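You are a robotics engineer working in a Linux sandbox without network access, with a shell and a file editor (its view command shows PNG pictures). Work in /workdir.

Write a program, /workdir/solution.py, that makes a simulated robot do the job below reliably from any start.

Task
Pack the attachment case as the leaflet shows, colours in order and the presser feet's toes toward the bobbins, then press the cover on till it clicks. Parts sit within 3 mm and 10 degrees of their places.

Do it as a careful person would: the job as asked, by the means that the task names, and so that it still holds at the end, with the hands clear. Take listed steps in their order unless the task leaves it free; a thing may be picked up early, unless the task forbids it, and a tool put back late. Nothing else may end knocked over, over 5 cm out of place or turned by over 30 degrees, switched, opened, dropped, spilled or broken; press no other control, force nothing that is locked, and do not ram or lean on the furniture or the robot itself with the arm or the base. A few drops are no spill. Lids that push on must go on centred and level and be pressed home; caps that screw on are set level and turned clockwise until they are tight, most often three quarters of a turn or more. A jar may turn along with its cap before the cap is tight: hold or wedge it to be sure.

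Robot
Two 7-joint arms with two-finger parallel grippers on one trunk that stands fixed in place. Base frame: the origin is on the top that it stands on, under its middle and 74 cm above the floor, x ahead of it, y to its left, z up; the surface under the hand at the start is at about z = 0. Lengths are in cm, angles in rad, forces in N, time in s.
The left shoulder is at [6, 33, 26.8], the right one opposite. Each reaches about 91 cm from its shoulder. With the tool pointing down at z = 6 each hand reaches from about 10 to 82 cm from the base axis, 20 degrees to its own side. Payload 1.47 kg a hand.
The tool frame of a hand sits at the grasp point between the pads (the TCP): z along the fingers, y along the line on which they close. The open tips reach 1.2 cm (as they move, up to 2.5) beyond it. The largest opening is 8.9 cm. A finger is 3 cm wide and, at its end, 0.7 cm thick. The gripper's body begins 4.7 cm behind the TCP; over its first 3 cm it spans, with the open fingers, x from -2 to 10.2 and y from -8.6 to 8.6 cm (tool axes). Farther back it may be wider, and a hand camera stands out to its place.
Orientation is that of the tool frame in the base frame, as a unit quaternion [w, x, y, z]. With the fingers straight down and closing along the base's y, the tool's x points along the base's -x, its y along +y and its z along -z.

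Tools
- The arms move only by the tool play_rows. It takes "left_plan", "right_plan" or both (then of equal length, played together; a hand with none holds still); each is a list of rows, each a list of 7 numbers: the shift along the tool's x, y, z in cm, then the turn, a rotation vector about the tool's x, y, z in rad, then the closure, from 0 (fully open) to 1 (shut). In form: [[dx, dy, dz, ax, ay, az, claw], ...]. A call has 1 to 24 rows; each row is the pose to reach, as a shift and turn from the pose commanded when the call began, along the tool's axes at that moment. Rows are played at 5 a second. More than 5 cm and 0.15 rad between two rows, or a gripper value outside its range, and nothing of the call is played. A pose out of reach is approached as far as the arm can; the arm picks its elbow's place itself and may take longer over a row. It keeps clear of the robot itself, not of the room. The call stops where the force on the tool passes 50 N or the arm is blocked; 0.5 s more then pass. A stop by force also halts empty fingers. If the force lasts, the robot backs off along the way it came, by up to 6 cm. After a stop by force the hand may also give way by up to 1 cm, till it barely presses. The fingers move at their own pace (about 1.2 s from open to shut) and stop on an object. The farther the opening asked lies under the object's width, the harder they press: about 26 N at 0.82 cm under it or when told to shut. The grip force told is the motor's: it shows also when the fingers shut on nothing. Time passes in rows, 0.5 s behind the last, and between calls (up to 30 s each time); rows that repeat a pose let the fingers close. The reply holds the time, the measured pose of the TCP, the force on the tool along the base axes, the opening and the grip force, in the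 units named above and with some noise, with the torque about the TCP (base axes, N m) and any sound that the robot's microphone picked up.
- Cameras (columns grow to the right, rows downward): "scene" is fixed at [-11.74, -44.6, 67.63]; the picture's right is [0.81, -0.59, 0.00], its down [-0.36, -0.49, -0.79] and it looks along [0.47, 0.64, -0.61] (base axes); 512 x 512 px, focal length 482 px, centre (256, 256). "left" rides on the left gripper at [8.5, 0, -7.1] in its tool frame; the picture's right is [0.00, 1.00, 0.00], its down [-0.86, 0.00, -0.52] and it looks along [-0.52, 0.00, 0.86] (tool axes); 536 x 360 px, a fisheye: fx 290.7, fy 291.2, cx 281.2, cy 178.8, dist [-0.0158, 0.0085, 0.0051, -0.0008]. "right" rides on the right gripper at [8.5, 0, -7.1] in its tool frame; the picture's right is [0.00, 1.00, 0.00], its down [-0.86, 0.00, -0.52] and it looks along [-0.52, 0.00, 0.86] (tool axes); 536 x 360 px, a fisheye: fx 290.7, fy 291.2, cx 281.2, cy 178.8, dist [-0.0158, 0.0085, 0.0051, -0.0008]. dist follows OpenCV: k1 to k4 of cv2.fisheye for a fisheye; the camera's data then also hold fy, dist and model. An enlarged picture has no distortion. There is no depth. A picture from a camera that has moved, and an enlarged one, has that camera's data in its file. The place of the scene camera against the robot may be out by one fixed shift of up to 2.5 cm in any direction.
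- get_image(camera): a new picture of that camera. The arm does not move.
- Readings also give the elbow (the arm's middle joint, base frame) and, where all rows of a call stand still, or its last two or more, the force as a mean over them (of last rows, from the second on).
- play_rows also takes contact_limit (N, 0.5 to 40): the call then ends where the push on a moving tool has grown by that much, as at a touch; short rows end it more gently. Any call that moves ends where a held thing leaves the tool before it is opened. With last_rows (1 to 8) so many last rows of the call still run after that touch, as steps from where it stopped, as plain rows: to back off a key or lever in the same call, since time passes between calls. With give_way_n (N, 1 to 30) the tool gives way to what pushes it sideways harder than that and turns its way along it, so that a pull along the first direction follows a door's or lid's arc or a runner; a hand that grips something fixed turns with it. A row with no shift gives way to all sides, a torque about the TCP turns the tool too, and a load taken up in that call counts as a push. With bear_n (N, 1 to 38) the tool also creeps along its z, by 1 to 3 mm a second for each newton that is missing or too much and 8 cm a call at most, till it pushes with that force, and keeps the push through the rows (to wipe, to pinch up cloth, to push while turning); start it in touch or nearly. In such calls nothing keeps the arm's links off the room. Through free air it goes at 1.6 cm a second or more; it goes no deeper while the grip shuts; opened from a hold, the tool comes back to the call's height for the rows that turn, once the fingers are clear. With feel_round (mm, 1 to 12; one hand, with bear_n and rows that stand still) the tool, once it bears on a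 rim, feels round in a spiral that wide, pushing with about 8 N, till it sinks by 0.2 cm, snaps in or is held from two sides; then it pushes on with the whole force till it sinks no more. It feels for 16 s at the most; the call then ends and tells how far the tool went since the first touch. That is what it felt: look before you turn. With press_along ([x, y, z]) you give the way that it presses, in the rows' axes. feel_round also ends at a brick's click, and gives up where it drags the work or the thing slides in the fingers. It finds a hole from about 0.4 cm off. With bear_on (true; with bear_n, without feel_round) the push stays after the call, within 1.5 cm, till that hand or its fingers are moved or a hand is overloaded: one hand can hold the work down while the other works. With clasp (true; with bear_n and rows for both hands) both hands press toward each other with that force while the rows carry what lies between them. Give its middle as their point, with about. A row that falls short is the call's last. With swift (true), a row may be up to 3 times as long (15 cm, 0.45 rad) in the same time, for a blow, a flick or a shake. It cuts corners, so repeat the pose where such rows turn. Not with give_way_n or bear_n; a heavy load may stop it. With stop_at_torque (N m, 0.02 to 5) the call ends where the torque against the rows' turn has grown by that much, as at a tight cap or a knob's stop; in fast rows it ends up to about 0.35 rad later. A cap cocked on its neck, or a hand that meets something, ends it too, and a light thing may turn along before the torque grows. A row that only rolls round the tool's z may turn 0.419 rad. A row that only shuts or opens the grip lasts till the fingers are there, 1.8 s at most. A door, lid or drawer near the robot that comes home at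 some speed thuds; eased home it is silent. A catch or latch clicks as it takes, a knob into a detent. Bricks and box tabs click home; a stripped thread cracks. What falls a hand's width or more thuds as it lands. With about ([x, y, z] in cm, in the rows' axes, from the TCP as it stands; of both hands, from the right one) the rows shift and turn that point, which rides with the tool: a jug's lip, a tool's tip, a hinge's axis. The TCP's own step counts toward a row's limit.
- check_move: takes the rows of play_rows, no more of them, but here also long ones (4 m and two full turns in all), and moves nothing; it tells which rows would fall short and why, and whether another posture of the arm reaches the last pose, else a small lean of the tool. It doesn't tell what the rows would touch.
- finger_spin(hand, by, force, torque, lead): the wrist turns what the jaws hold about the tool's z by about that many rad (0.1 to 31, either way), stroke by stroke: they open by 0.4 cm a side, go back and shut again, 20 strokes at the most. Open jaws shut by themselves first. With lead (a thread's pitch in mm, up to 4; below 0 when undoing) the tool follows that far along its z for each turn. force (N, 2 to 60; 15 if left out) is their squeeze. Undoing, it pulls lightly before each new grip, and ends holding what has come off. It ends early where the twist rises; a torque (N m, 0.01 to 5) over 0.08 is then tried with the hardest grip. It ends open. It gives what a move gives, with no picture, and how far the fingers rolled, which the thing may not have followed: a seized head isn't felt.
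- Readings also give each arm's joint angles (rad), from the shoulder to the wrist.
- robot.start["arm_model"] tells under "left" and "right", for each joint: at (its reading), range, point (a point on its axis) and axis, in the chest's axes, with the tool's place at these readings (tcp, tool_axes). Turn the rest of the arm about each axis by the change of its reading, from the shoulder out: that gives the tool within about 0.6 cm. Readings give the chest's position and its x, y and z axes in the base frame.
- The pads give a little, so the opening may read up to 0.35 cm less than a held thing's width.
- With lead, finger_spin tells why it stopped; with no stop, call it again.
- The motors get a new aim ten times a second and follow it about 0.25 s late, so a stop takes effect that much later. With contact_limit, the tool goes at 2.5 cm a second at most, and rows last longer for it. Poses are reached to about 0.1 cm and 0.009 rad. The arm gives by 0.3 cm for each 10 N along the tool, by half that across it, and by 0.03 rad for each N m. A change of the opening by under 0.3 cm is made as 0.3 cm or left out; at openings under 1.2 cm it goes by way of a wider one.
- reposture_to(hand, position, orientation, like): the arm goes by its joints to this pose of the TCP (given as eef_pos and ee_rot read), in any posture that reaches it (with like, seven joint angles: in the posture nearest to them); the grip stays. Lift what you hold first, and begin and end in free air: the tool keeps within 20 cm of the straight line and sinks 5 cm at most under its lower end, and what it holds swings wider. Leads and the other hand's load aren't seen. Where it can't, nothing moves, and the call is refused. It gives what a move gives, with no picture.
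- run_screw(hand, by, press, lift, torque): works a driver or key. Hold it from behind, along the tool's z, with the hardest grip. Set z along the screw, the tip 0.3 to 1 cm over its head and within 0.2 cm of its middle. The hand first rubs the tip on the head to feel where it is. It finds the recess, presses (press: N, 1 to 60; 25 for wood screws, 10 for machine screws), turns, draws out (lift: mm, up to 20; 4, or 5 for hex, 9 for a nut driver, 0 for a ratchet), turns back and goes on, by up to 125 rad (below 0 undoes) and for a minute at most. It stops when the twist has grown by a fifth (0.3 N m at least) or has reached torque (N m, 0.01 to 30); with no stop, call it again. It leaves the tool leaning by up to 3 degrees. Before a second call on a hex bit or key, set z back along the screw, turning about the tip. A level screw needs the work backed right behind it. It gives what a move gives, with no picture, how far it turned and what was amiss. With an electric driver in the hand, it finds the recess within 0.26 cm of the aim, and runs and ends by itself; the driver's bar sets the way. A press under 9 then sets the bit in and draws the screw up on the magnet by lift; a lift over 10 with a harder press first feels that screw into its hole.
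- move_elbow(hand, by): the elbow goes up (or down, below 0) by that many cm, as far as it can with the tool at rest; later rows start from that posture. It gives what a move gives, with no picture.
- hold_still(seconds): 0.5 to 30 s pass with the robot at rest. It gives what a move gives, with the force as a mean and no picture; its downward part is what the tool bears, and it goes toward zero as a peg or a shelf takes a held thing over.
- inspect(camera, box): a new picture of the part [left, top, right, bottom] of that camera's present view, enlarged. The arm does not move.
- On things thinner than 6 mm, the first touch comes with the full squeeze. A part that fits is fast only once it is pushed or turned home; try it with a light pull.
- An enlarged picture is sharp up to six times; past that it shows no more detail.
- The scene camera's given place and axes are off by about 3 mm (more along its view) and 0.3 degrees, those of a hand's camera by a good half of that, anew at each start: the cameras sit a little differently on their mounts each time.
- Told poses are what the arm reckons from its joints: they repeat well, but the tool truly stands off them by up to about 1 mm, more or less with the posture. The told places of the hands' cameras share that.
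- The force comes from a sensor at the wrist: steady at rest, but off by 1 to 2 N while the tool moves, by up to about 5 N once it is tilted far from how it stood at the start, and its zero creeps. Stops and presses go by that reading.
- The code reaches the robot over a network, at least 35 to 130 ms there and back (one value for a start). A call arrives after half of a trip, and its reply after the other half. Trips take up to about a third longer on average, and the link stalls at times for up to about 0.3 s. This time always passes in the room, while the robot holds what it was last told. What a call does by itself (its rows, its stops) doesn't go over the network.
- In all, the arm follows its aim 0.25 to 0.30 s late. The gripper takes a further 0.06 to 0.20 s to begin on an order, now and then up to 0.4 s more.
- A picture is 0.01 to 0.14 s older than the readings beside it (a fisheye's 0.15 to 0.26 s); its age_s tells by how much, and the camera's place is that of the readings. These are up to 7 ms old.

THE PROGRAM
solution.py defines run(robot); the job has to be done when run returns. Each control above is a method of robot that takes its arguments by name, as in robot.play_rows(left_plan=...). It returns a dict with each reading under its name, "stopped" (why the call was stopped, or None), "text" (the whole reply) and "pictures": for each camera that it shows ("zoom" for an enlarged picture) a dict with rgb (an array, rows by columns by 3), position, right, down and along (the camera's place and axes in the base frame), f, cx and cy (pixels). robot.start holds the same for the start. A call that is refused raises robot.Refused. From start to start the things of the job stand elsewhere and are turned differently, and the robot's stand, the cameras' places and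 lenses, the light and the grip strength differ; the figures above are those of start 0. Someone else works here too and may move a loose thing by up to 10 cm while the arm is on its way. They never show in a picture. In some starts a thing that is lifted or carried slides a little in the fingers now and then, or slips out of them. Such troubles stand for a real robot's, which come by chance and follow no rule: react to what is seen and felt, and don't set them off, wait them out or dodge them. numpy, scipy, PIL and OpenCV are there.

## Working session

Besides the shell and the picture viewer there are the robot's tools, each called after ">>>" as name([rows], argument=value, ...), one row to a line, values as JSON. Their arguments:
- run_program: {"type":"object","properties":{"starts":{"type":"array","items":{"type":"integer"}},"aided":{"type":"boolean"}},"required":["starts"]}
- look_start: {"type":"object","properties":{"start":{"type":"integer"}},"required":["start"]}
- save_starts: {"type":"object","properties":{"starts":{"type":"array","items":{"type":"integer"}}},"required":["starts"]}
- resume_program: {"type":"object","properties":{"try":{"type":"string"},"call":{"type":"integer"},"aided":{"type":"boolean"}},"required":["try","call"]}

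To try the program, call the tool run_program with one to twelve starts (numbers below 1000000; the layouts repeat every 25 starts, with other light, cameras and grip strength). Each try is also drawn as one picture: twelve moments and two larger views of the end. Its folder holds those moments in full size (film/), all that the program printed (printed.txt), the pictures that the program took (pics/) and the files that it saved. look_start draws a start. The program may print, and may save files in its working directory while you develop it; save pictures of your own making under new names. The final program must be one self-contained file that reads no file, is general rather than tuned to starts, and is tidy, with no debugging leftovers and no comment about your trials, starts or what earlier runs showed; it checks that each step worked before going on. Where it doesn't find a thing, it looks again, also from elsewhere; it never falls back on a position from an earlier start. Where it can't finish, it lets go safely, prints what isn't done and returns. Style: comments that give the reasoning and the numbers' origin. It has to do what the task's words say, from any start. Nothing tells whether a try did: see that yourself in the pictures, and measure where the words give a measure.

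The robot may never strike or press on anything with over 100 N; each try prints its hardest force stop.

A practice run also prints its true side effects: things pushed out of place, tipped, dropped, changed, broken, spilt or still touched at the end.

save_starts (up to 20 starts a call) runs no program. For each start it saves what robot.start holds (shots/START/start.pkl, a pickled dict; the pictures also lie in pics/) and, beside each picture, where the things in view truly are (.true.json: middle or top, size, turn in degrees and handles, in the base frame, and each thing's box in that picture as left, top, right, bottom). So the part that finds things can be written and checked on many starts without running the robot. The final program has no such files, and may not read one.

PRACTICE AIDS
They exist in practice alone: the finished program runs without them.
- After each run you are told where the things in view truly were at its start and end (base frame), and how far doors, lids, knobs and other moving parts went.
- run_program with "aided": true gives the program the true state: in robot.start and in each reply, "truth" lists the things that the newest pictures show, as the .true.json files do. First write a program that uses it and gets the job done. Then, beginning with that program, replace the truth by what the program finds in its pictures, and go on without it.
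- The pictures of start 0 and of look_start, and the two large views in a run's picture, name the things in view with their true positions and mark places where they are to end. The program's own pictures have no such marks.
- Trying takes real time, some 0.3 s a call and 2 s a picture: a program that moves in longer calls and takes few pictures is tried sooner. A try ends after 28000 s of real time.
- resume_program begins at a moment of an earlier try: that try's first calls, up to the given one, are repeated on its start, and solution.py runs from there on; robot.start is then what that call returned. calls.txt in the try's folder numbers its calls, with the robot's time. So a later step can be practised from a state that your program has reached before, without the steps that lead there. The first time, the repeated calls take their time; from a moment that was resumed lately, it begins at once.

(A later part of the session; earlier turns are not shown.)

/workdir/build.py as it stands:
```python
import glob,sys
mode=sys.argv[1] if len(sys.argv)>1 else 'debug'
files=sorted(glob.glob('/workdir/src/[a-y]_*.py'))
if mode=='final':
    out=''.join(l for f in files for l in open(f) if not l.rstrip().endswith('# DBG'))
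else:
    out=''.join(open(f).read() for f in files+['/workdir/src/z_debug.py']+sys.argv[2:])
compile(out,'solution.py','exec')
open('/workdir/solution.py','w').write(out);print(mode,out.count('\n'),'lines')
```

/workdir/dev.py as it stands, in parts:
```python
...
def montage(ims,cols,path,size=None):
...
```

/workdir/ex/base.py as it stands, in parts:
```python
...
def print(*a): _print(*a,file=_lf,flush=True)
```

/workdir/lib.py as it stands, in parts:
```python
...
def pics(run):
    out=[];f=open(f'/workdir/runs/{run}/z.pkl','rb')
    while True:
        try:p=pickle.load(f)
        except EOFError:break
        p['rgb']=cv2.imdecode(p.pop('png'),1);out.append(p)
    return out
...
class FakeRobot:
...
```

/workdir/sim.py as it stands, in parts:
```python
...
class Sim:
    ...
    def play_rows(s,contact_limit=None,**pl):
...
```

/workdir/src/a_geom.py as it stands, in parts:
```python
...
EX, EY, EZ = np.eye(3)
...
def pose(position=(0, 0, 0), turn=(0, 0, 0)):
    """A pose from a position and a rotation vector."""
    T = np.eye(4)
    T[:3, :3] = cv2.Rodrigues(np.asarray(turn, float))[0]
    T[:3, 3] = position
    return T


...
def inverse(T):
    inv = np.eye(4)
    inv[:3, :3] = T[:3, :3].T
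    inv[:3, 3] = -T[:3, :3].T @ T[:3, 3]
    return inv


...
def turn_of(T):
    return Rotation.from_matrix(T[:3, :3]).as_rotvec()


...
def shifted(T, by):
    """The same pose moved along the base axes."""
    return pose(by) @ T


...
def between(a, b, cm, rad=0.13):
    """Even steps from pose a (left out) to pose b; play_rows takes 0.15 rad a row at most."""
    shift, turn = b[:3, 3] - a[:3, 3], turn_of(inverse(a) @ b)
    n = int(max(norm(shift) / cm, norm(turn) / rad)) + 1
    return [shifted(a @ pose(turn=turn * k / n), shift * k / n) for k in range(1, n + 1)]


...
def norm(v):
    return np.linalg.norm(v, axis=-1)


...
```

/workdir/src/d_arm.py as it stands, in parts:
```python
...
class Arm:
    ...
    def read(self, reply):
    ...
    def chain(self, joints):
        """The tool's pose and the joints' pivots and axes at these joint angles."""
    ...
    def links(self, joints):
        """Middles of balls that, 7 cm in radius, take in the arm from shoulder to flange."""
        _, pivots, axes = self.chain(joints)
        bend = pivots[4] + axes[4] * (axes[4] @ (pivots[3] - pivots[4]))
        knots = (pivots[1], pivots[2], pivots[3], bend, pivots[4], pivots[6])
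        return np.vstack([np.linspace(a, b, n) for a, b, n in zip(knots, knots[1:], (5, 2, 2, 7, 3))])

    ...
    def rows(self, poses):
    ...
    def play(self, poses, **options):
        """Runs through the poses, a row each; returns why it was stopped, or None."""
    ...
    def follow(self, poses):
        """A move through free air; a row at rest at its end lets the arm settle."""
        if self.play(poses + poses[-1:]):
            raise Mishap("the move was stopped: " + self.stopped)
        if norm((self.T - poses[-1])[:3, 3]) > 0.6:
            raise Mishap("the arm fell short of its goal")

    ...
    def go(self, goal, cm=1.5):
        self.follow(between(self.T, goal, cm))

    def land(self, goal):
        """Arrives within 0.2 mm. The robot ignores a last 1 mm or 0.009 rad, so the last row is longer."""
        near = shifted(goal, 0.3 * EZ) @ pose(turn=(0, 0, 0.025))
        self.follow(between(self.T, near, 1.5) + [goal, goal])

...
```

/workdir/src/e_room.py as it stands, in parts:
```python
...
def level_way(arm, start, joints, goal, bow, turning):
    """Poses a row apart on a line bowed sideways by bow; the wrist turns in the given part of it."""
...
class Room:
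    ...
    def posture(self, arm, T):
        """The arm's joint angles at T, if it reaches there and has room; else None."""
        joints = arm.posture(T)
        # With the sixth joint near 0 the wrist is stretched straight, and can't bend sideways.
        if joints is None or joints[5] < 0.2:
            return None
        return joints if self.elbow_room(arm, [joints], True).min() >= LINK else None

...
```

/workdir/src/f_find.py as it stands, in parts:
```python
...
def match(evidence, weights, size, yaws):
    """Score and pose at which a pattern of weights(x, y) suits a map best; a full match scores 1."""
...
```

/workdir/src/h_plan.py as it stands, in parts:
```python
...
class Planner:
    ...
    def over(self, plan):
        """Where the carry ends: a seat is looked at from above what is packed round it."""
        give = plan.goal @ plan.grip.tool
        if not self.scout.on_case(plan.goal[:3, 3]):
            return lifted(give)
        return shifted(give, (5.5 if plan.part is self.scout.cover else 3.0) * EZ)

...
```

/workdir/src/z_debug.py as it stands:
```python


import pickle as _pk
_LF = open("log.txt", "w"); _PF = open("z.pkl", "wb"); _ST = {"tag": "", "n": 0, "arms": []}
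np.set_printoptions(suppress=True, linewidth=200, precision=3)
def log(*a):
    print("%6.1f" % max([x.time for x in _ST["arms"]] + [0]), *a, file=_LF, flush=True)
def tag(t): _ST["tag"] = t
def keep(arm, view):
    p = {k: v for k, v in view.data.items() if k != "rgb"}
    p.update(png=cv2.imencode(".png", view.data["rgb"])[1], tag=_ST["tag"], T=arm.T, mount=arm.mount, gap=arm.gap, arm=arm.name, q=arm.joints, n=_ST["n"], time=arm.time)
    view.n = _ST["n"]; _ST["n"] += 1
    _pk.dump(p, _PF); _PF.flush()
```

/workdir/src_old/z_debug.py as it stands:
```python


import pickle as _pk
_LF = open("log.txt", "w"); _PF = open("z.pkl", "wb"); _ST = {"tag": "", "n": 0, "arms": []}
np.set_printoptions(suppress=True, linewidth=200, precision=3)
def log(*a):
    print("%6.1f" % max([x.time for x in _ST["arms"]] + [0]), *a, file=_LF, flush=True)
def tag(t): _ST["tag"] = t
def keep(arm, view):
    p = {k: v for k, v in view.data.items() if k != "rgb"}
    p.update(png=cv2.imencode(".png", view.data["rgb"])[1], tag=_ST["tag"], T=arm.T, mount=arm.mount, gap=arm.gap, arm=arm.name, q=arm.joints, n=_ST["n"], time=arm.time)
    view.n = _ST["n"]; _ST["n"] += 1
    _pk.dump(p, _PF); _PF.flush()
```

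```bash
cd /workdir && cut -c1-200 runs/017_start2/log.txt | grep -v -E "^ *[0-9.]* (speck|elbow|clutter|carry|==)" | awk '$1>305 && $1<530'; grep mount runs/017_start2/log.txt
```

```text
 305.4 probe hemming foot short -0.06 side [ 0.006 -0.036] [-0.2  0.6  0.4]
 308.3 in seat hemming foot 63 0.88 [ 0.03  0.   -0.06] [0.   0.01 0.  ] True
 310.1 option left bobbin case cost 1.4 w 2.30 1.4 lean 0.00 put 0.00 twists 0.00 -0.99 goal [31.7 16.1  1.3] 11
 314.4 pick fit 64 0.79 [-0.09   0.259 -0.005] 0.03
 320.2 gripped 2.28 [-0.035  0.023 -0.04 ] [-0.3  0.6  0.3]
 322.9 case fit 65 0.88 [36.009 23.52   0.004] [-0.     0.001  0.001]
 322.9 held fit 66 0.96 [-0.027 -0.031 -0.   ] [ 0.003 -0.     0.006]
 327.3 probe bobbin case short 0.08 side [-0.062 -0.026] [ 0.2  0.4 -0.4]
 330.2 in seat bobbin case 67 0.91 [ 0.05 -0.01 -0.02] [-0.   -0.01 -0.01] True
 331.9 option left bobbin case cost 1.8 w 2.30 1.4 lean 0.00 put 0.00 twists 0.43 0.52 goal [35.7 16.1  1.2] 17
 336.4 pick fit 68 0.84 [-0.116  0.461 -0.007] 0.0
 342.8 gripped 2.28 [ 0.031 -0.044 -0.045] [-0.3  0.6  0. ]
 347.3 case fit 69 0.88 [35.98  23.506  0.008] [ 0.001  0.002 -0.   ]
 347.3 held fit 70 0.89 [-0.008 -0.038  0.001] [-0.001  0.001  0.001]
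 351.3 probe bobbin case short 0.25 side [ 0.03  -0.024] [-0.7  0.4  0.7]
 352.8 case fit 71 0.90 [35.968 23.522  0.023] [0.001 0.002 0.001]
 352.8 held fit 72 0.89 [-0.017 -0.038  0.004] [-0.001  0.012 -0.   ]
 356.9 probe bobbin case short 0.21 side [0.023 0.032] [ 0.3  0.8 -0.2]
 358.3 case fit 73 0.89 [35.985 23.527  0.014] [0.    0.002 0.   ]
 358.3 held fit 74 0.88 [-0.017 -0.038  0.003] [-0.001  0.012  0.001]
 362.4 probe bobbin case short 0.20 side [ 0.028 -0.026] [-0.3  0.6 -0.1]
 363.8 MISHAP bobbin case it does not go into its seat
 368.8 set down [0.05  0.007 0.075] lean 0.00 fall 0.07
 375.2 case fit 76 0.80 [35.935 23.504 -0.015] [0.    0.004 0.003]
 383.6 study bobbin case 2 0.63 at [35.586  4.008  0.811] lean 0.04 lowest 0.07
 383.6 option left bobbin case cost 0.8 w 2.30 1.4 lean 0.00 put 0.00 twists 0.97 0.52 goal [35.7 16.1  1.2] 18
 393.0 pick fit 80 0.79 [-0.062  0.061 -0.019] -3.14
 399.1 gripped 2.28 [-0.024 -0.005 -0.039] [-0.5  0.4 -0.3]
 401.8 case fit 81 0.92 [35.978 23.504  0.005] [-0.001  0.003 -0.   ]
 401.8 held fit 82 0.91 [-0.008 -0.032 -0.005] [ 0.001  0.001 -0.018]
 406.5 probe bobbin case short -0.07 side [ 0.036 -0.027] [-0.6  0.2 -0.2]
 409.4 in seat bobbin case 83 0.85 [ 0.    0.09 -0.04] [ 0.01  0.   -0.  ] True
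 411.0 option left orange needle pack cost 4.0 w 4.80 1.4 lean 0.00 put 0.00 twists -0.82 0.09 goal [40.4 29.9  1.2] 17
 415.5 pick fit 84 0.82 [-0.059  0.262 -0.018] -0.0
 421.5 gripped 4.81 [0.034 0.008 0.031] [-0.4  0.3 -0.4]
 427.1 case fit 85 0.81 [36.048 23.503 -0.014] [-0.001  0.001  0.002]
 427.1 held fit 86 0.90 [ 0.002 -0.048  0.013] [ 0.     0.007 -0.   ]
 431.0 probe orange needle pack short 0.34 side [ 0.018 -0.016] [-0.4  0.3 -0.1]
 432.4 case fit 87 0.80 [35.997 23.511 -0.005] [-0.001  0.002  0.001]
 432.4 held fit 88 0.92 [-0.    -0.049  0.011] [ 0.001  0.007 -0.001]
 436.4 probe orange needle pack short 0.35 side [0.062 0.008] [-1.1  0.7 -0.1]
 437.9 case fit 89 0.81 [35.994 23.534 -0.005] [0.    0.002 0.001]
 437.9 held fit 90 0.91 [-0.003 -0.049  0.012] [ 0.001  0.007 -0.001]
 441.8 probe orange needle pack short 0.33 side [ 0.092 -0.02 ] [-0.7  0.2 -0.4]
 443.3 MISHAP orange needle pack it does not go into its seat
 448.4 set down [ 0.01  -0.007 -0.006] lean 0.01 fall -0.02
 456.5 case fit 92 0.80 [36.018 23.496 -0.043] [-0.001 -0.001  0.001]
 465.2 study orange needle pack 2 0.62 at [39.059 43.533  0.723] lean 0.01 lowest -0.04
 474.3 option left orange needle pack cost 3.3 w 4.80 1.4 lean 0.00 put 0.00 twists -0.00 0.09 goal [40.4 29.9  1.2] 10
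 478.3 pick fit 96 0.85 [-0.041 -0.01  -0.045] 0.01
 484.5 gripped 4.81 [ 0.006 -0.015 -0.008] [-0.1  0.  -0.3]
 487.4 case fit 97 0.81 [35.985 23.519 -0.011] [-0.002  0.001  0.002]
 487.4 held fit 98 0.91 [-0.039 -0.05   0.008] [-0.     0.004 -0.001]
 491.4 probe orange needle pack short 0.28 side [ 0.034 -0.053] [-0.8  0.6  0.2]
 492.8 case fit 99 0.81 [35.997 23.507 -0.01 ] [ 0.     0.001 -0.   ]
 492.8 held fit 100 0.94 [-0.039 -0.049  0.006] [ 0.     0.003 -0.   ]
 497.4 probe orange needle pack short -0.06 side [-0.025  0.025] [-0.2  0.3 -0.1]
 500.5 in seat orange needle pack 101 0.97 [ 0.02  0.01 -0.04] [-0.01  0.    0.  ] True
 502.1 option left purple needle pack cost 1.2 w 2.20 1.4 lean 0.00 put 0.00 twists 1.39 1.83 goal [40.4 23.7  1.2] 23
 509.4 pick fit 102 0.77 [-0.114  0.4   -0.056] 0.0
 515.6 gripped 2.21 [ 0.076  0.042 -0.026] [-0.6  0.1  0. ]
 521.6 case fit 103 0.77 [35.95  23.462 -0.031] [-0.005  0.    -0.002]
 521.6 held fit 104 0.84 [-0.026 -0.023  0.022] [ 0.001 -0.006 -0.   ]
 526.5 probe purple needle pack short -0.03 side [ 0.09  -0.022] [-0.2  0.3 -0.1]
 529.4 in seat purple needle pack 105 0.97 [-0.15  0.05  0.06] [-0.    0.01  0.  ] True
  76.1 mount 5 [-0.027  0.022  0.128 -0.001 -0.003 -0.003 35.974 23.487  0.009 -1.569] [0.588 0.503 0.554 0.177 0.341 0.302]
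```

```bash
cd /workdir && cat > ex/track.py <<'EOF'


def run(robot):
    arms=[Arm(robot,n) for n in ("left","right")]; _ST["arms"]=arms
    arm=arms[0]; rng=np.random.default_rng(0); res={}
    def err(goal): return np.r_[(arm.T-goal)[:3,3], turn_of(inverse(goal)@arm.T)]
    for k,(x,y,tw) in enumerate([(36,20,0),(32,16,0.8),(40,28,0.1),(31,28,-1.3),(36,22,-2),(40,16,1.8),(33,12,2.2),(38,10,-0.6)]):
        goal=arm.over(np.array([x,y,11.]),tw,0)
        arm.follow([*level_way(arm,arm.T,arm.joints,shifted(goal,3*EZ),0,(0,1))][1:])
        for name in ("feel.1","feel.2","feel.05","plain.1","plain.3","one.3","twist"):
            arm.go(shifted(goal,2*EZ)); arm.land(goal); e0=err(goal)
            out=[e0]
            for d in (0.35,):
                g=shifted(goal,-d*EZ)
                if name.startswith("feel"): arm.play(between(arm.T,g,float(name[4:]))+[g],contact_limit=4)
                elif name.startswith("plain"): arm.play(between(arm.T,g,float(name[5:]))+[g])
                elif name=="one.3": arm.play([g,g],contact_limit=4)
                else: arm.play([shifted(goal,0.15*EZ)@pose(turn=0.02*EZ),g,g],contact_limit=4)
                out.append(err(g))
            res.setdefault(name,[]).append(out)
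            log(k,name,*out)
    for name,v in res.items():
        v=np.array(v); print(name,"land rms",np.sqrt((v[:,0]**2).mean(0)).round(4),"desc rms",np.sqrt((v[:,1]**2).mean(0)).round(4),"max xy",norm(v[:,1,:2]).max().round(3))
EOF
python build.py debug ex/track.py
```

```text
debug 2236 lines
```

>>> run_program(starts=[2])

```text
start 2: the program ran to its end; ended at 272 s after 179 calls; force stops 0; side effects: none; picture: runs/018_start2/film.png
truly, at the start (base frame, cm): plastic bobbin middle [38.4, -17.7, 0.5], turned 54.0 degrees; plastic bobbin middle [46.5, 2.9, 0.5], turned -109.0 degrees; plastic bobbin middle [46.7, -7.3, 0.5], turned -4.0 degrees; plastic bobbin middle [28.1, -2.8, 0.5], turned 155.0 degrees; bobbin case middle [43.5, -18.8, 0.7], turned 61.0 degrees; bobbin case middle [18.2, 12.1, 0.7], turned -58.0 degrees; zip foot middle [24.1, 5.8, 1.2], turned -164.0 degrees; gliding foot middle [43.2, 8.6, 1.2], turned -145.0 degrees; hemming foot middle [36.2, -5.1, 1.2], turned -29.0 degrees; needle pack middle [15.7, 6.0, 0.8], turned 152.0 degrees; needle pack middle [27.8, -19.4, 0.8], turned -168.0 degrees; oil bottle middle [23.0, -10.2, 2.1], turned 140.0 degrees; seam guide middle [56.6, -7.7, 0.8], turned 135.0 degrees; clear cover middle [32.0, 61.5, 3.5], turned -6.0 degrees; case leaflet middle [60.6, 25.4, 13.3], turned -91.0 degrees; attachment case middle [36.0, 23.5, 1.3], turned -90.0 degrees
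truly, at the end (base frame, cm): plastic bobbin middle [38.4, -17.7, 0.5], turned 54.0 degrees; plastic bobbin middle [46.5, 2.9, 0.5], turned -109.0 degrees; plastic bobbin middle [46.7, -7.3, 0.5], turned -4.0 degrees; plastic bobbin middle [28.1, -2.8, 0.5], turned 155.0 degrees; bobbin case middle [43.5, -18.8, 0.7], turned 61.0 degrees; bobbin case middle [18.2, 12.1, 0.7], turned -58.0 degrees; zip foot middle [24.1, 5.8, 1.2], turned -164.0 degrees; gliding foot middle [43.2, 8.6, 1.2], turned -145.0 degrees; hemming foot middle [36.2, -5.1, 1.2], turned -29.0 degrees; needle pack middle [15.7, 6.0, 0.8], turned 152.0 degrees; needle pack middle [27.8, -19.4, 0.8], turned -168.0 degrees; oil bottle middle [23.0, -10.2, 2.1], turned 140.0 degrees; seam guide middle [56.6, -7.7, 0.8], turned 135.0 degrees; clear cover middle [32.0, 61.5, 3.5], turned -6.0 degrees; attachment case middle [36.0, 23.5, 1.3], turned -90.0 degrees; case leaflet middle [60.6, 25.4, 13.3], turned -91.0 degrees
feel.1 land rms [0.06  0.031 0.056 0.004 0.003 0.002] desc rms [0.054 0.034 0.052 0.002 0.003 0.003] max xy 0.089
feel.2 land rms [0.037 0.048 0.04  0.004 0.005 0.003] desc rms [0.027 0.051 0.039 0.004 0.003 0.003] max xy 0.081
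feel.05 land rms [0.033 0.036 0.046 0.002 0.003 0.004] desc rms [0.033 0.037 0.048 0.002 0.003 0.001] max xy 0.072
plain.1 land rms [0.048 0.035 0.039 0.004 0.004 0.004] desc rms [0.026 0.034 0.028 0.002 0.003 0.003] max xy 0.063
plain.3 land rms [0.021 0.034 0.068 0.003 0.003 0.004] desc rms [0.051 0.031 0.044 0.002 0.003 0.003] max xy 0.108
one.3 land rms [0.036 0.026 0.035 0.003 0.002 0.003] desc rms [0.037 0.053 0.027 0.002 0.003 0.002] max xy 0.108
twist land rms [0.022 0.03  0.035 0.004 0.003 0.005] desc rms [0.032 0.023 0.041 0.003 0.003 0.003] max xy 0.073
```

```bash
cd /workdir && head -22 runs/018_start2/log.txt; grep -n -i -B1 -A8 "def land\|def play" src_old/*.py | cut -c1-190 | head -70; ls ex
```

```text
  10.4 0 feel.1 [0.11  0.02  0.04  0.    0.002 0.004] [-0.03  -0.06  -0.08   0.     0.    -0.005]
  14.5 0 feel.2 [ 0.04  -0.02  -0.01  -0.    -0.002 -0.002] [-0.04   0.03   0.02  -0.    -0.002 -0.002]
  19.8 0 feel.05 [ 0.02   0.01  -0.01   0.     0.002 -0.   ] [-0.02   0.01   0.     0.     0.002 -0.   ]
  24.3 0 plain.1 [ 0.09   0.07   0.01   0.003 -0.007  0.004] [-0.03  -0.05   0.    -0.001  0.004 -0.007]
  28.4 0 plain.3 [ 0.02   0.    -0.04  -0.001  0.004 -0.   ] [-0.01   0.    -0.02   0.001 -0.004 -0.   ]
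  32.4 0 one.3 [ 0.05   0.01  -0.02  -0.002  0.002  0.002] [-0.04  -0.07   0.02  -0.002  0.002  0.002]
  36.5 0 twist [ 0.01   0.01   0.    -0.002  0.     0.006] [-0.01   0.02   0.03   0.006  0.001 -0.002]
  42.5 1 feel.1 [-0.03   0.03  -0.09  -0.     0.002 -0.002] [ 0.08  -0.04   0.07  -0.     0.004 -0.002]
  46.6 1 feel.2 [-0.01   0.    -0.1    0.001 -0.008  0.   ] [-0.01   0.01   0.06  -0.006 -0.003  0.   ]
  51.8 1 feel.05 [ 0.    -0.03  -0.02  -0.002 -0.     0.   ] [ 0.01  -0.06   0.    -0.002 -0.     0.   ]
  56.4 1 plain.1 [-0.03  -0.05  -0.05   0.004  0.002  0.002] [ 0.06   0.02  -0.01   0.004  0.002  0.002]
  60.5 1 plain.3 [ 0.     0.02   0.05  -0.     0.     0.002] [ 0.08   0.01  -0.04  -0.     0.     0.004]
  64.4 1 one.3 [-0.02  -0.04  -0.05  -0.002 -0.     0.   ] [ 0.04   0.1   -0.02  -0.002 -0.     0.   ]
  68.6 1 twist [ 0.     0.03   0.02   0.004  0.    -0.004] [-0.01   0.    -0.01   0.004  0.002 -0.002]
  75.0 2 feel.1 [ 0.04  -0.04  -0.05   0.002  0.002 -0.   ] [-0.03   0.03  -0.01   0.002  0.002 -0.   ]
  79.1 2 feel.2 [ 0.    -0.11   0.01   0.008 -0.006  0.006] [ 0.01   0.08  -0.07   0.002  0.002 -0.002]
  84.1 2 feel.05 [-0.04   0.01  -0.07   0.002  0.002  0.002] [ 0.04  -0.02   0.03   0.002  0.002  0.002]
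  88.9 2 plain.1 [0.01  0.02  0.08  0.006 0.004 0.01 ] [ 0.01  -0.02  -0.05  -0.002 -0.002 -0.   ]
  93.0 2 plain.3 [ 0.04  -0.06  -0.05   0.004 -0.    -0.006] [ 0.    -0.01   0.05  -0.002  0.008  0.002]
  96.9 2 one.3 [ 0.06  -0.03  -0.04   0.004 -0.002 -0.002] [-0.05   0.05   0.04  -0.002  0.006 -0.002]
 101.1 2 twist [ 0.02  -0.04  -0.01   0.004 -0.006  0.008] [-0.07  -0.02  -0.01  -0.    -0.002 -0.004]
 108.7 3 feel.1 [ 0.08   0.02  -0.05   0.002 -0.004 -0.002] [-0.03  -0.01   0.04   0.002 -0.004 -0.002]
src_old/d_arm.py-102-
src_old/d_arm.py:103:    def play(self, poses, **options):
src_old/d_arm.py-104-        """Runs through the poses, a row each; returns why it was stopped, or None."""
src_old/d_arm.py-105-        # 20 rows a call keep a call's turn under half a circle.
src_old/d_arm.py-106-        for first in range(0, len(poses), 20):
src_old/d_arm.py-107-            lead_in = between(self.T, poses[first], 4.9, 0.145)
src_old/d_arm.py-108-            if len(lead_in) > 2:
src_old/d_arm.py-109-                raise Mishap("the arm fell short of its way")
src_old/d_arm.py-110-            self.read(self.robot.play_rows(**self.rows(self.T, lead_in + poses[first + 1:first + 20]), **options))
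src_old/d_arm.py-111-            if self.stopped:
--
src_old/d_arm.py-121-
src_old/d_arm.py:122:    def land(self, goal):
src_old/d_arm.py-123-        """Arrives within 0.2 mm. The robot ignores a last 1 mm or 0.009 rad, so the last row is longer."""
src_old/d_arm.py-124-        near = shifted(goal, 0.3 * EZ) @ pose(turn=(0, 0, 0.025))
src_old/d_arm.py-125-        self.follow(between(self.T, near, 1.5) + [goal, goal])
src_old/d_arm.py-126-
src_old/d_arm.py-127-    def set_gap(self, gap):
src_old/d_arm.py-128-        self.asked = min(gap, OPEN)
src_old/d_arm.py-129-        self.play([self.T] * 3)
src_old/d_arm.py-130-
base.py
drops.py
e1.py
e2.py
e3.py
e4.py
e5.py
e6.py
e7.py
s1.py
s2.py
stat.py
track.py
```

```bash
cd /workdir && cat > ex/track.py <<'EOF'


def run(robot):
    arms=[Arm(robot,n) for n in ("left","right")]; _ST["arms"]=arms
    arm=arms[0]
    for k,(x,y,tw) in enumerate([(36,20,0),(31,28,-1.3)]):
        goal=arm.over(np.array([x,y,11.]),tw,0)
        arm.follow([*level_way(arm,arm.T,arm.joints,goal,0,(0,1))][1:])
        C=[arm.T.copy()]
        def raw(name,rows,**o):
            r=robot.play_rows(left_plan=[[*map(float,v),0.0] for v in rows],**o); arm.read(r)
            C[0]=C[0]@pose(rows[-1][:3],rows[-1][3:]); D=inverse(C[0])@arm.T
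            cam=r["pictures"].get("left") if r.get("pictures") else None
            log(name,D[:3,3],turn_of(D),arm.joints[:3], None if cam is None else cam["position"])
        Z=[0]*6
        for i in range(3): raw("zero",[Z,Z])
        for i in range(8): raw("small",[[0.03,0,0,0,0,0]]*2)
        for i in range(10): s=(-1)**i; raw("loop",[[0,0,s*1.0,0,0,0]]*2)
        for i in range(8): s=(-1)**i; raw("loop.3",[[0,0,s*0.3,0,0,0]]*2)
        for i in range(8): s=(-1)**i; raw("twist",[[0,0,s*0.3,0,0,s*0.025]]*2)
        for i in range(6): s=(-1)**i; raw("feel",[[0,0,s*0.1*j,0,0,0] for j in (1,2,3,4,4)],contact_limit=4)
EOF
python build.py debug ex/track.py
```

```text
debug 2234 lines
```

>>> run_program(starts=[2])

```text
start 2: the program ran to its end; ended at 106 s after 89 calls; force stops 0; side effects: none; picture: runs/019_start2/film.png
truly, at the start (base frame, cm): plastic bobbin middle [38.4, -17.7, 0.5], turned 54.0 degrees; plastic bobbin middle [46.5, 2.9, 0.5], turned -109.0 degrees; plastic bobbin middle [46.7, -7.3, 0.5], turned -4.0 degrees; plastic bobbin middle [28.1, -2.8, 0.5], turned 155.0 degrees; bobbin case middle [43.5, -18.8, 0.7], turned 61.0 degrees; bobbin case middle [18.2, 12.1, 0.7], turned -58.0 degrees; zip foot middle [24.1, 5.8, 1.2], turned -164.0 degrees; gliding foot middle [43.2, 8.6, 1.2], turned -145.0 degrees; hemming foot middle [36.2, -5.1, 1.2], turned -29.0 degrees; needle pack middle [15.7, 6.0, 0.8], turned 152.0 degrees; needle pack middle [27.8, -19.4, 0.8], turned -168.0 degrees; oil bottle middle [23.0, -10.2, 2.1], turned 140.0 degrees; seam guide middle [56.6, -7.7, 0.8], turned 135.0 degrees; clear cover middle [32.0, 61.5, 3.5], turned -6.0 degrees; case leaflet middle [60.6, 25.4, 13.3],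 turned -91.0 degrees; attachment case middle [36.0, 23.5, 1.3], turned -90.0 degrees
truly, at the end (base frame, cm): plastic bobbin middle [38.4, -17.7, 0.5], turned 54.0 degrees; plastic bobbin middle [46.5, 2.9, 0.5], turned -109.0 degrees; plastic bobbin middle [46.7, -7.3, 0.5], turned -4.0 degrees; plastic bobbin middle [28.1, -2.8, 0.5], turned 155.0 degrees; bobbin case middle [43.5, -18.8, 0.7], turned 61.0 degrees; bobbin case middle [18.2, 12.1, 0.7], turned -58.0 degrees; zip foot middle [24.1, 5.8, 1.2], turned -164.0 degrees; gliding foot middle [43.2, 8.6, 1.2], turned -145.0 degrees; hemming foot middle [36.2, -5.1, 1.2], turned -29.0 degrees; needle pack middle [15.7, 6.0, 0.8], turned 152.0 degrees; needle pack middle [27.8, -19.4, 0.8], turned -168.0 degrees; oil bottle middle [23.0, -10.2, 2.1], turned 140.0 degrees; seam guide middle [56.6, -7.7, 0.8], turned 135.0 degrees; clear cover middle [32.0, 61.5, 3.5], turned -6.0 degrees; attachment case middle [36.0, 23.5, 1.3], turned -90.0 degrees; case leaflet middle [60.6, 25.4, 13.3], turned -91.0 degrees
```

```bash
cd /workdir && cut -c1-130 runs/019_start2/log.txt | sed 's/ None//'
```

```text
   6.9 zero [-0.004 -0.009 -0.01 ] [ 0.    -0.     0.002] [ 0.291 -0.29   0.122]
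   7.9 zero [-0.004 -0.009 -0.01 ] [ 0.    -0.     0.002] [ 0.291 -0.29   0.122]
   9.0 zero [-0.004 -0.009 -0.01 ] [ 0.    -0.     0.002] [ 0.291 -0.29   0.122]
  10.0 small [-0.034 -0.009 -0.01 ] [ 0.    -0.     0.002] [ 0.291 -0.29   0.122]
  11.1 small [0.056 0.015 0.01 ] [ 0.    -0.     0.002] [ 0.291 -0.286  0.124]
  12.1 small [0.022 0.006 0.01 ] [ 0.    -0.     0.002] [ 0.291 -0.286  0.124]
  13.2 small [-0.008  0.006  0.01 ] [ 0.    -0.     0.002] [ 0.291 -0.286  0.124]
  14.2 small [ 0.066  0.07  -0.   ] [ 0.    -0.     0.002] [ 0.291 -0.283  0.124]
  15.2 small [ 0.036  0.07  -0.   ] [ 0.    -0.     0.002] [ 0.291 -0.283  0.124]
  16.3 small [-0.003 -0.025  0.02 ] [ 0.    -0.     0.002] [ 0.29  -0.283  0.122]
  17.4 small [-0.033 -0.025  0.02 ] [ 0.    -0.     0.002] [ 0.29  -0.283  0.122]
  18.4 loop [ 0.045 -0.027 -0.001] [ 0.    -0.     0.002] [ 0.288 -0.251  0.126]
  19.5 loop [0.037 0.011 0.02 ] [ 0.    -0.     0.002] [ 0.29  -0.281  0.124]
  20.5 loop [0.079 0.002 0.02 ] [ 0.    -0.     0.002] [ 0.288 -0.251  0.126]
  21.6 loop [0.059 0.012 0.04 ] [ 0.    -0.     0.002] [ 0.29  -0.279  0.124]
  22.6 loop [0.016 0.007 0.1  ] [ 0.    -0.     0.002] [ 0.288 -0.251  0.126]
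  23.6 loop [-0.006 -0.014  0.04 ] [ 0.    -0.     0.002] [ 0.29  -0.281  0.124]
  24.7 loop [0.03  0.012 0.04 ] [ 0.    -0.     0.002] [ 0.288 -0.251  0.126]
  25.8 loop [0.    0.026 0.06 ] [ 0.    -0.     0.002] [ 0.29  -0.281  0.124]
  26.8 loop [ 0.035 -0.001  0.03 ] [ 0.    -0.     0.002] [ 0.288 -0.251  0.127]
  27.9 loop [0.011 0.    0.05 ] [ 0.    -0.     0.002] [ 0.288 -0.281  0.124]
  28.9 loop.3 [ 0.047  0.006 -0.   ] [ 0.    -0.     0.002] [ 0.288 -0.272  0.126]
  29.9 loop.3 [0.01  0.023 0.03 ] [ 0.    -0.     0.002] [ 0.288 -0.279  0.126]
  31.0 loop.3 [0.038 0.01  0.01 ] [ 0.    -0.     0.002] [ 0.288 -0.272  0.126]
  32.2 loop.3 [0.023 0.028 0.04 ] [ 0.    -0.     0.002] [ 0.288 -0.279  0.126]
  33.2 loop.3 [ 0.006  0.013 -0.02 ] [ 0.    -0.     0.002] [ 0.288 -0.274  0.126]
  34.3 loop.3 [-0.013  0.021  0.04 ] [ 0.    -0.     0.002] [ 0.288 -0.281  0.126]
  35.4 loop.3 [-0.027  0.038  0.06 ] [ 0.    -0.     0.002] [ 0.288 -0.272  0.126]
  36.4 loop.3 [0.027 0.037 0.02 ] [ 0.    -0.     0.002] [ 0.288 -0.281  0.126]
  37.4 twist [0.037 0.031 0.04 ] [0.006 0.001 0.004] [ 0.291 -0.274  0.126]
  38.5 twist [0.032 0.024 0.03 ] [0.007 0.003 0.002] [ 0.288 -0.283  0.129]
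  39.5 twist [0.05  0.036 0.05 ] [0.005 0.003 0.002] [ 0.291 -0.274  0.126]
  40.6 twist [0.027 0.037 0.03 ] [0.005 0.003 0.002] [ 0.288 -0.283  0.129]
  41.6 twist [-0.012  0.043  0.01 ] [ 0.006  0.001 -0.001] [ 0.29  -0.276  0.127]
  42.6 twist [0.014 0.032 0.05 ] [ 0.006  0.001 -0.   ] [ 0.288 -0.283  0.129]
  43.7 twist [ 0.037  0.031 -0.   ] [ 0.006  0.001 -0.001] [ 0.29  -0.274  0.127]
  44.8 twist [0.031 0.046 0.05 ] [ 0.006  0.001 -0.   ] [ 0.288 -0.281  0.129]
  46.4 feel [0.014 0.031 0.01 ] [ 0.006  0.001 -0.   ] [ 0.286 -0.271  0.131]
  48.0 feel [0.05  0.016 0.04 ] [ 0.006  0.001 -0.   ] [ 0.286 -0.281  0.129]
  49.7 feel [0.05  0.037 0.01 ] [ 0.006  0.001 -0.   ] [ 0.286 -0.271  0.131]
  51.3 feel [0.058 0.034 0.07 ] [ 0.006  0.001 -0.   ] [ 0.286 -0.281  0.129]
  53.0 feel [0.037 0.032 0.04 ] [ 0.006  0.001 -0.   ] [ 0.286 -0.271  0.131]
  54.6 feel [0.044 0.051 0.03 ] [ 0.006  0.001 -0.   ] [ 0.286 -0.281  0.131]
  58.3 zero [ 0.011 -0.009  0.   ] [ 0.     0.    -0.003] [ 0.36 -0.6  -0.19]
  59.4 zero [ 0.011 -0.009  0.   ] [ 0.     0.    -0.003] [ 0.36 -0.6  -0.19]
  60.4 zero [ 0.011 -0.009  0.   ] [ 0.     0.    -0.003] [ 0.36 -0.6  -0.19]
  61.5 small [-0.019 -0.009  0.   ] [ 0.     0.    -0.003] [ 0.36 -0.6  -0.19]
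  62.5 small [-0.049 -0.009  0.   ] [ 0.     0.    -0.003] [ 0.36 -0.6  -0.19]
  63.6 small [-0.024 -0.085  0.01 ] [ 0.     0.    -0.003] [ 0.361 -0.595 -0.19 ]
  64.6 small [ 0.041 -0.008 -0.01 ] [ 0.     0.    -0.003] [ 0.363 -0.599 -0.188]
  65.7 small [ 0.002 -0.019 -0.01 ] [ 0.     0.    -0.003] [ 0.363 -0.599 -0.188]
  66.7 small [-0.028 -0.019 -0.01 ] [ 0.     0.    -0.003] [ 0.363 -0.599 -0.188]
  67.8 small [-0.058 -0.019 -0.01 ] [ 0.     0.    -0.003] [ 0.363 -0.599 -0.188]
  68.8 small [-0.05   0.004  0.   ] [ 0.     0.    -0.003] [ 0.365 -0.597 -0.187]
  69.8 loop [-0.018 -0.036  0.02 ] [ 0.     0.    -0.003] [ 0.365 -0.562 -0.192]
  70.9 loop [-0.029 -0.005 -0.03 ] [ 0.     0.    -0.003] [ 0.365 -0.599 -0.187]
  71.9 loop [-0.018 -0.035 -0.02 ] [ 0.     0.    -0.003] [ 0.365 -0.564 -0.192]
  73.0 loop [-0.048 -0.016  0.02 ] [ 0.     0.    -0.003] [ 0.365 -0.599 -0.187]
  74.0 loop [-0.03  -0.016  0.02 ] [ 0.     0.    -0.003] [ 0.365 -0.562 -0.192]
  75.1 loop [-0.028 -0.015  0.03 ] [ 0.     0.    -0.003] [ 0.365 -0.597 -0.187]
  76.1 loop [-0.032  0.014  0.04 ] [ 0.     0.    -0.003] [ 0.365 -0.565 -0.192]
  77.1 loop [ 0.013 -0.032  0.   ] [ 0.     0.    -0.003] [ 0.365 -0.597 -0.187]
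  78.2 loop [-0.021 -0.006  0.04 ] [ 0.     0.    -0.003] [ 0.365 -0.564 -0.192]
  79.2 loop [-0.018 -0.014 -0.02 ] [ 0.     0.    -0.003] [ 0.365 -0.599 -0.187]
  80.3 loop.3 [-0.04  -0.006  0.03 ] [ 0.     0.    -0.003] [ 0.365 -0.588 -0.188]
  81.4 loop.3 [-0.017 -0.034  0.03 ] [ 0.     0.    -0.003] [ 0.365 -0.595 -0.187]
  82.5 loop.3 [-0.     0.007  0.03 ] [ 0.     0.    -0.003] [ 0.365 -0.586 -0.188]
  83.5 loop.3 [-0.01   0.007  0.   ] [ 0.     0.    -0.003] [ 0.365 -0.597 -0.187]
  84.5 loop.3 [-0.011  0.016  0.06 ] [ 0.     0.    -0.003] [ 0.365 -0.586 -0.188]
  85.6 loop.3 [-0.01   0.007  0.04 ] [ 0.     0.    -0.003] [ 0.365 -0.597 -0.187]
  86.6 loop.3 [ 0.013 -0.042  0.03 ] [ 0.     0.    -0.003] [ 0.365 -0.585 -0.188]
  87.7 loop.3 [ 0.004 -0.043  0.01 ] [ 0.     0.    -0.003] [ 0.365 -0.595 -0.187]
  88.7 twist [-0.017 -0.064 -0.02 ] [-0.    -0.    -0.001] [ 0.37  -0.586 -0.194]
  89.7 twist [ 0.024 -0.051  0.01 ] [ 0.     0.    -0.006] [ 0.365 -0.595 -0.187]
  90.8 twist [-0.016 -0.074  0.01 ] [-0.    -0.    -0.001] [ 0.37  -0.586 -0.194]
  91.8 twist [-0.018 -0.014 -0.03 ] [-0.    -0.     0.006] [ 0.367 -0.599 -0.188]
  92.9 twist [-0.039 -0.015  0.   ] [-0.001  0.001 -0.001] [ 0.37  -0.588 -0.194]
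  93.9 twist [-0.018 -0.024 -0.04 ] [-0.    -0.     0.006] [ 0.367 -0.599 -0.188]
  95.0 twist [-0.009 -0.014  0.07 ] [-0.    -0.    -0.004] [ 0.37  -0.586 -0.194]
  96.0 twist [-0.018 -0.024  0.05 ] [-0.    -0.     0.004] [ 0.367 -0.595 -0.188]
  97.7 feel [-0.025 -0.065 -0.01 ] [-0.    -0.     0.004] [ 0.367 -0.581 -0.19 ]
  99.3 feel [-0.041  0.014  0.   ] [-0.    -0.     0.004] [ 0.367 -0.599 -0.188]
 101.0 feel [-0.021  0.015  0.   ] [-0.    -0.     0.004] [ 0.367 -0.585 -0.19 ]
 102.6 feel [-0.02   0.006 -0.02 ] [-0.    -0.     0.004] [ 0.367 -0.599 -0.188]
 104.3 feel [-0.015 -0.065  0.01 ] [-0.    -0.     0.004] [ 0.367 -0.581 -0.19 ]
 105.9 feel [-0.038 -0.016  0.04 ] [-0.    -0.     0.004] [ 0.367 -0.595 -0.188]
```

```bash
cd /workdir && cat > tmp.py <<'EOF'
from lib import *
import re
R=FakeRobot(1); arms={k:Arm(R,k) for k in('left','right')}
rows=[]
for run in ('017_start1','017_start2'):
  for l in open(f'runs/{run}/log.txt'):
    m=re.match(r'\s*\S+ elbow (\w+) \[(.*?)\] \[(.*?)\]',l)
    if not m: continue
    a=arms[m[1]]; q=np.array(m[2].split(),float); q2=np.r_[np.array(m[3].split(),float),q[3:]]
    T,p,_=a.chain(q); c=a.posture(T)
    if c is None: continue
    pc=a.chain(c)[1][3]; p2=a.chain(q2)[1][3]
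    rows.append((norm(p[3]-pc),pc[2]-p[3][2],norm(p2-pc),pc[2]-p2[2],abs(a.links(q)-a.links(c)).max(),q[2]))
rows=np.array(sorted(rows)); print('dist gain dist_after gain_after maxlink j3'); print(rows[::2].round(2))
P=pics('017_start1'); ims=[]
for i in (82,97,98,99):
    p=P[i]; ims.append(cv2.resize(np.clip(p['rgb']*1.5,0,255).astype(np.uint8),(500,500)))
montage(ims,4,'v/a.png')
EOF
python tmp.py
```

```text
dist gain dist_after gain_after maxlink j3
[[ 0.11  0.    0.1  -0.01  0.13 -0.59]
 [ 0.32  0.    0.32  0.    0.3  -0.37]
 [ 0.9   0.01  0.88 -0.01  0.9   0.26]
 [ 1.03  0.02  1.03  0.02  1.06 -0.67]
 [ 1.17  0.02  1.17  0.02  1.15  0.51]
 [ 1.36  0.04  1.36  0.04  1.47  0.65]
 [ 1.42  0.03  1.42  0.03  1.64 -0.57]
 [ 1.6   0.04  1.6   0.04  1.77  0.47]
 [ 1.76  0.05  1.74  0.03  1.56 -0.33]
 [ 1.82  0.06  1.82  0.06  1.85  0.58]
 [ 1.92  0.06  1.96  0.06  1.62 -0.74]
 [ 2.11  0.08  2.1   0.08  2.3  -0.42]
 [ 2.4   0.1   2.4   0.1   2.41 -0.63]
 [ 2.55  0.1   2.55  0.1   2.87 -0.39]
 [ 2.88  0.13  2.88  0.13  2.88 -0.33]
 [ 2.93  0.15  2.95  0.15  2.98  0.56]
 [ 3.04  0.14  3.04  0.14  3.51 -0.35]
 [ 3.13  0.18  3.13  0.17  3.44  0.49]
 [ 3.23  0.26  3.24  0.24  3.26  0.26]
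 [ 3.33  0.21  3.34  0.21  3.29 -0.57]
 [ 3.57  0.21  3.57  0.21  3.83 -0.26]
 [ 3.59  0.25  3.57  0.24  3.69 -0.81]
 [ 3.6   0.19  3.6   0.19  4.04  0.34]
 [ 3.78  0.23  3.78  0.23  3.74 -0.43]
 [ 3.97  0.26  3.94  0.26  4.61 -0.59]
 [ 4.07  0.26  4.06  0.26  4.01 -0.45]
 [ 4.22  0.3   4.21  0.3   4.26  0.83]
 [ 4.37  0.3   4.36  0.3   4.56 -0.48]
 [ 4.56  0.33  4.56  0.33  4.48 -0.5 ]
 [ 4.58  0.33  4.58  0.33  4.79 -0.51]
 [ 4.78  0.38  4.78  0.38  5.48  0.45]
 [ 4.79  0.52  4.77  0.48  5.5   0.4 ]
 [ 5.08  0.41  5.06  0.39  5.7   0.45]
 [ 5.12  0.44  5.12  0.44  4.56 -0.6 ]
 [ 5.13  1.07  3.28  0.49  5.86  0.46]
 [ 5.29  0.77  2.42  0.12  5.03  0.42]
 [ 5.35  0.57  2.03  0.04  6.07  0.54]
 [ 5.5   0.47  5.5   0.47  5.8  -0.57]
 [ 5.52  0.48  5.51  0.48  5.81 -0.57]
 [ 5.69  0.96  3.69  0.4   6.04  0.46]
 [ 5.98  0.89  3.03  0.23  6.72  0.53]
 [ 6.47  1.25  4.26  0.61  6.96  0.55]
 [ 6.62  0.6   1.65  0.05  7.02  0.35]
 [ 6.91  0.78  3.71  0.22  8.   -0.66]
 [ 7.    1.37  5.61  0.89  8.22  0.6 ]
 [ 7.05  0.83  3.71  0.23  6.42  0.8 ]
 [ 7.23  1.51  5.87  1.    7.71  0.61]
 [ 7.62  0.99  5.38  0.49  8.89 -0.46]
 [ 8.03  1.04  5.69  0.52  7.66 -0.54]
 [ 8.41  1.19  5.95  0.59  9.53 -0.52]
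 [10.16  1.39  8.33  0.95 10.93  0.49]
 [12.83  2.23  7.94  0.84 14.82 -0.61]
 [14.13  2.75  4.37  0.26 14.9  -0.7 ]]
```

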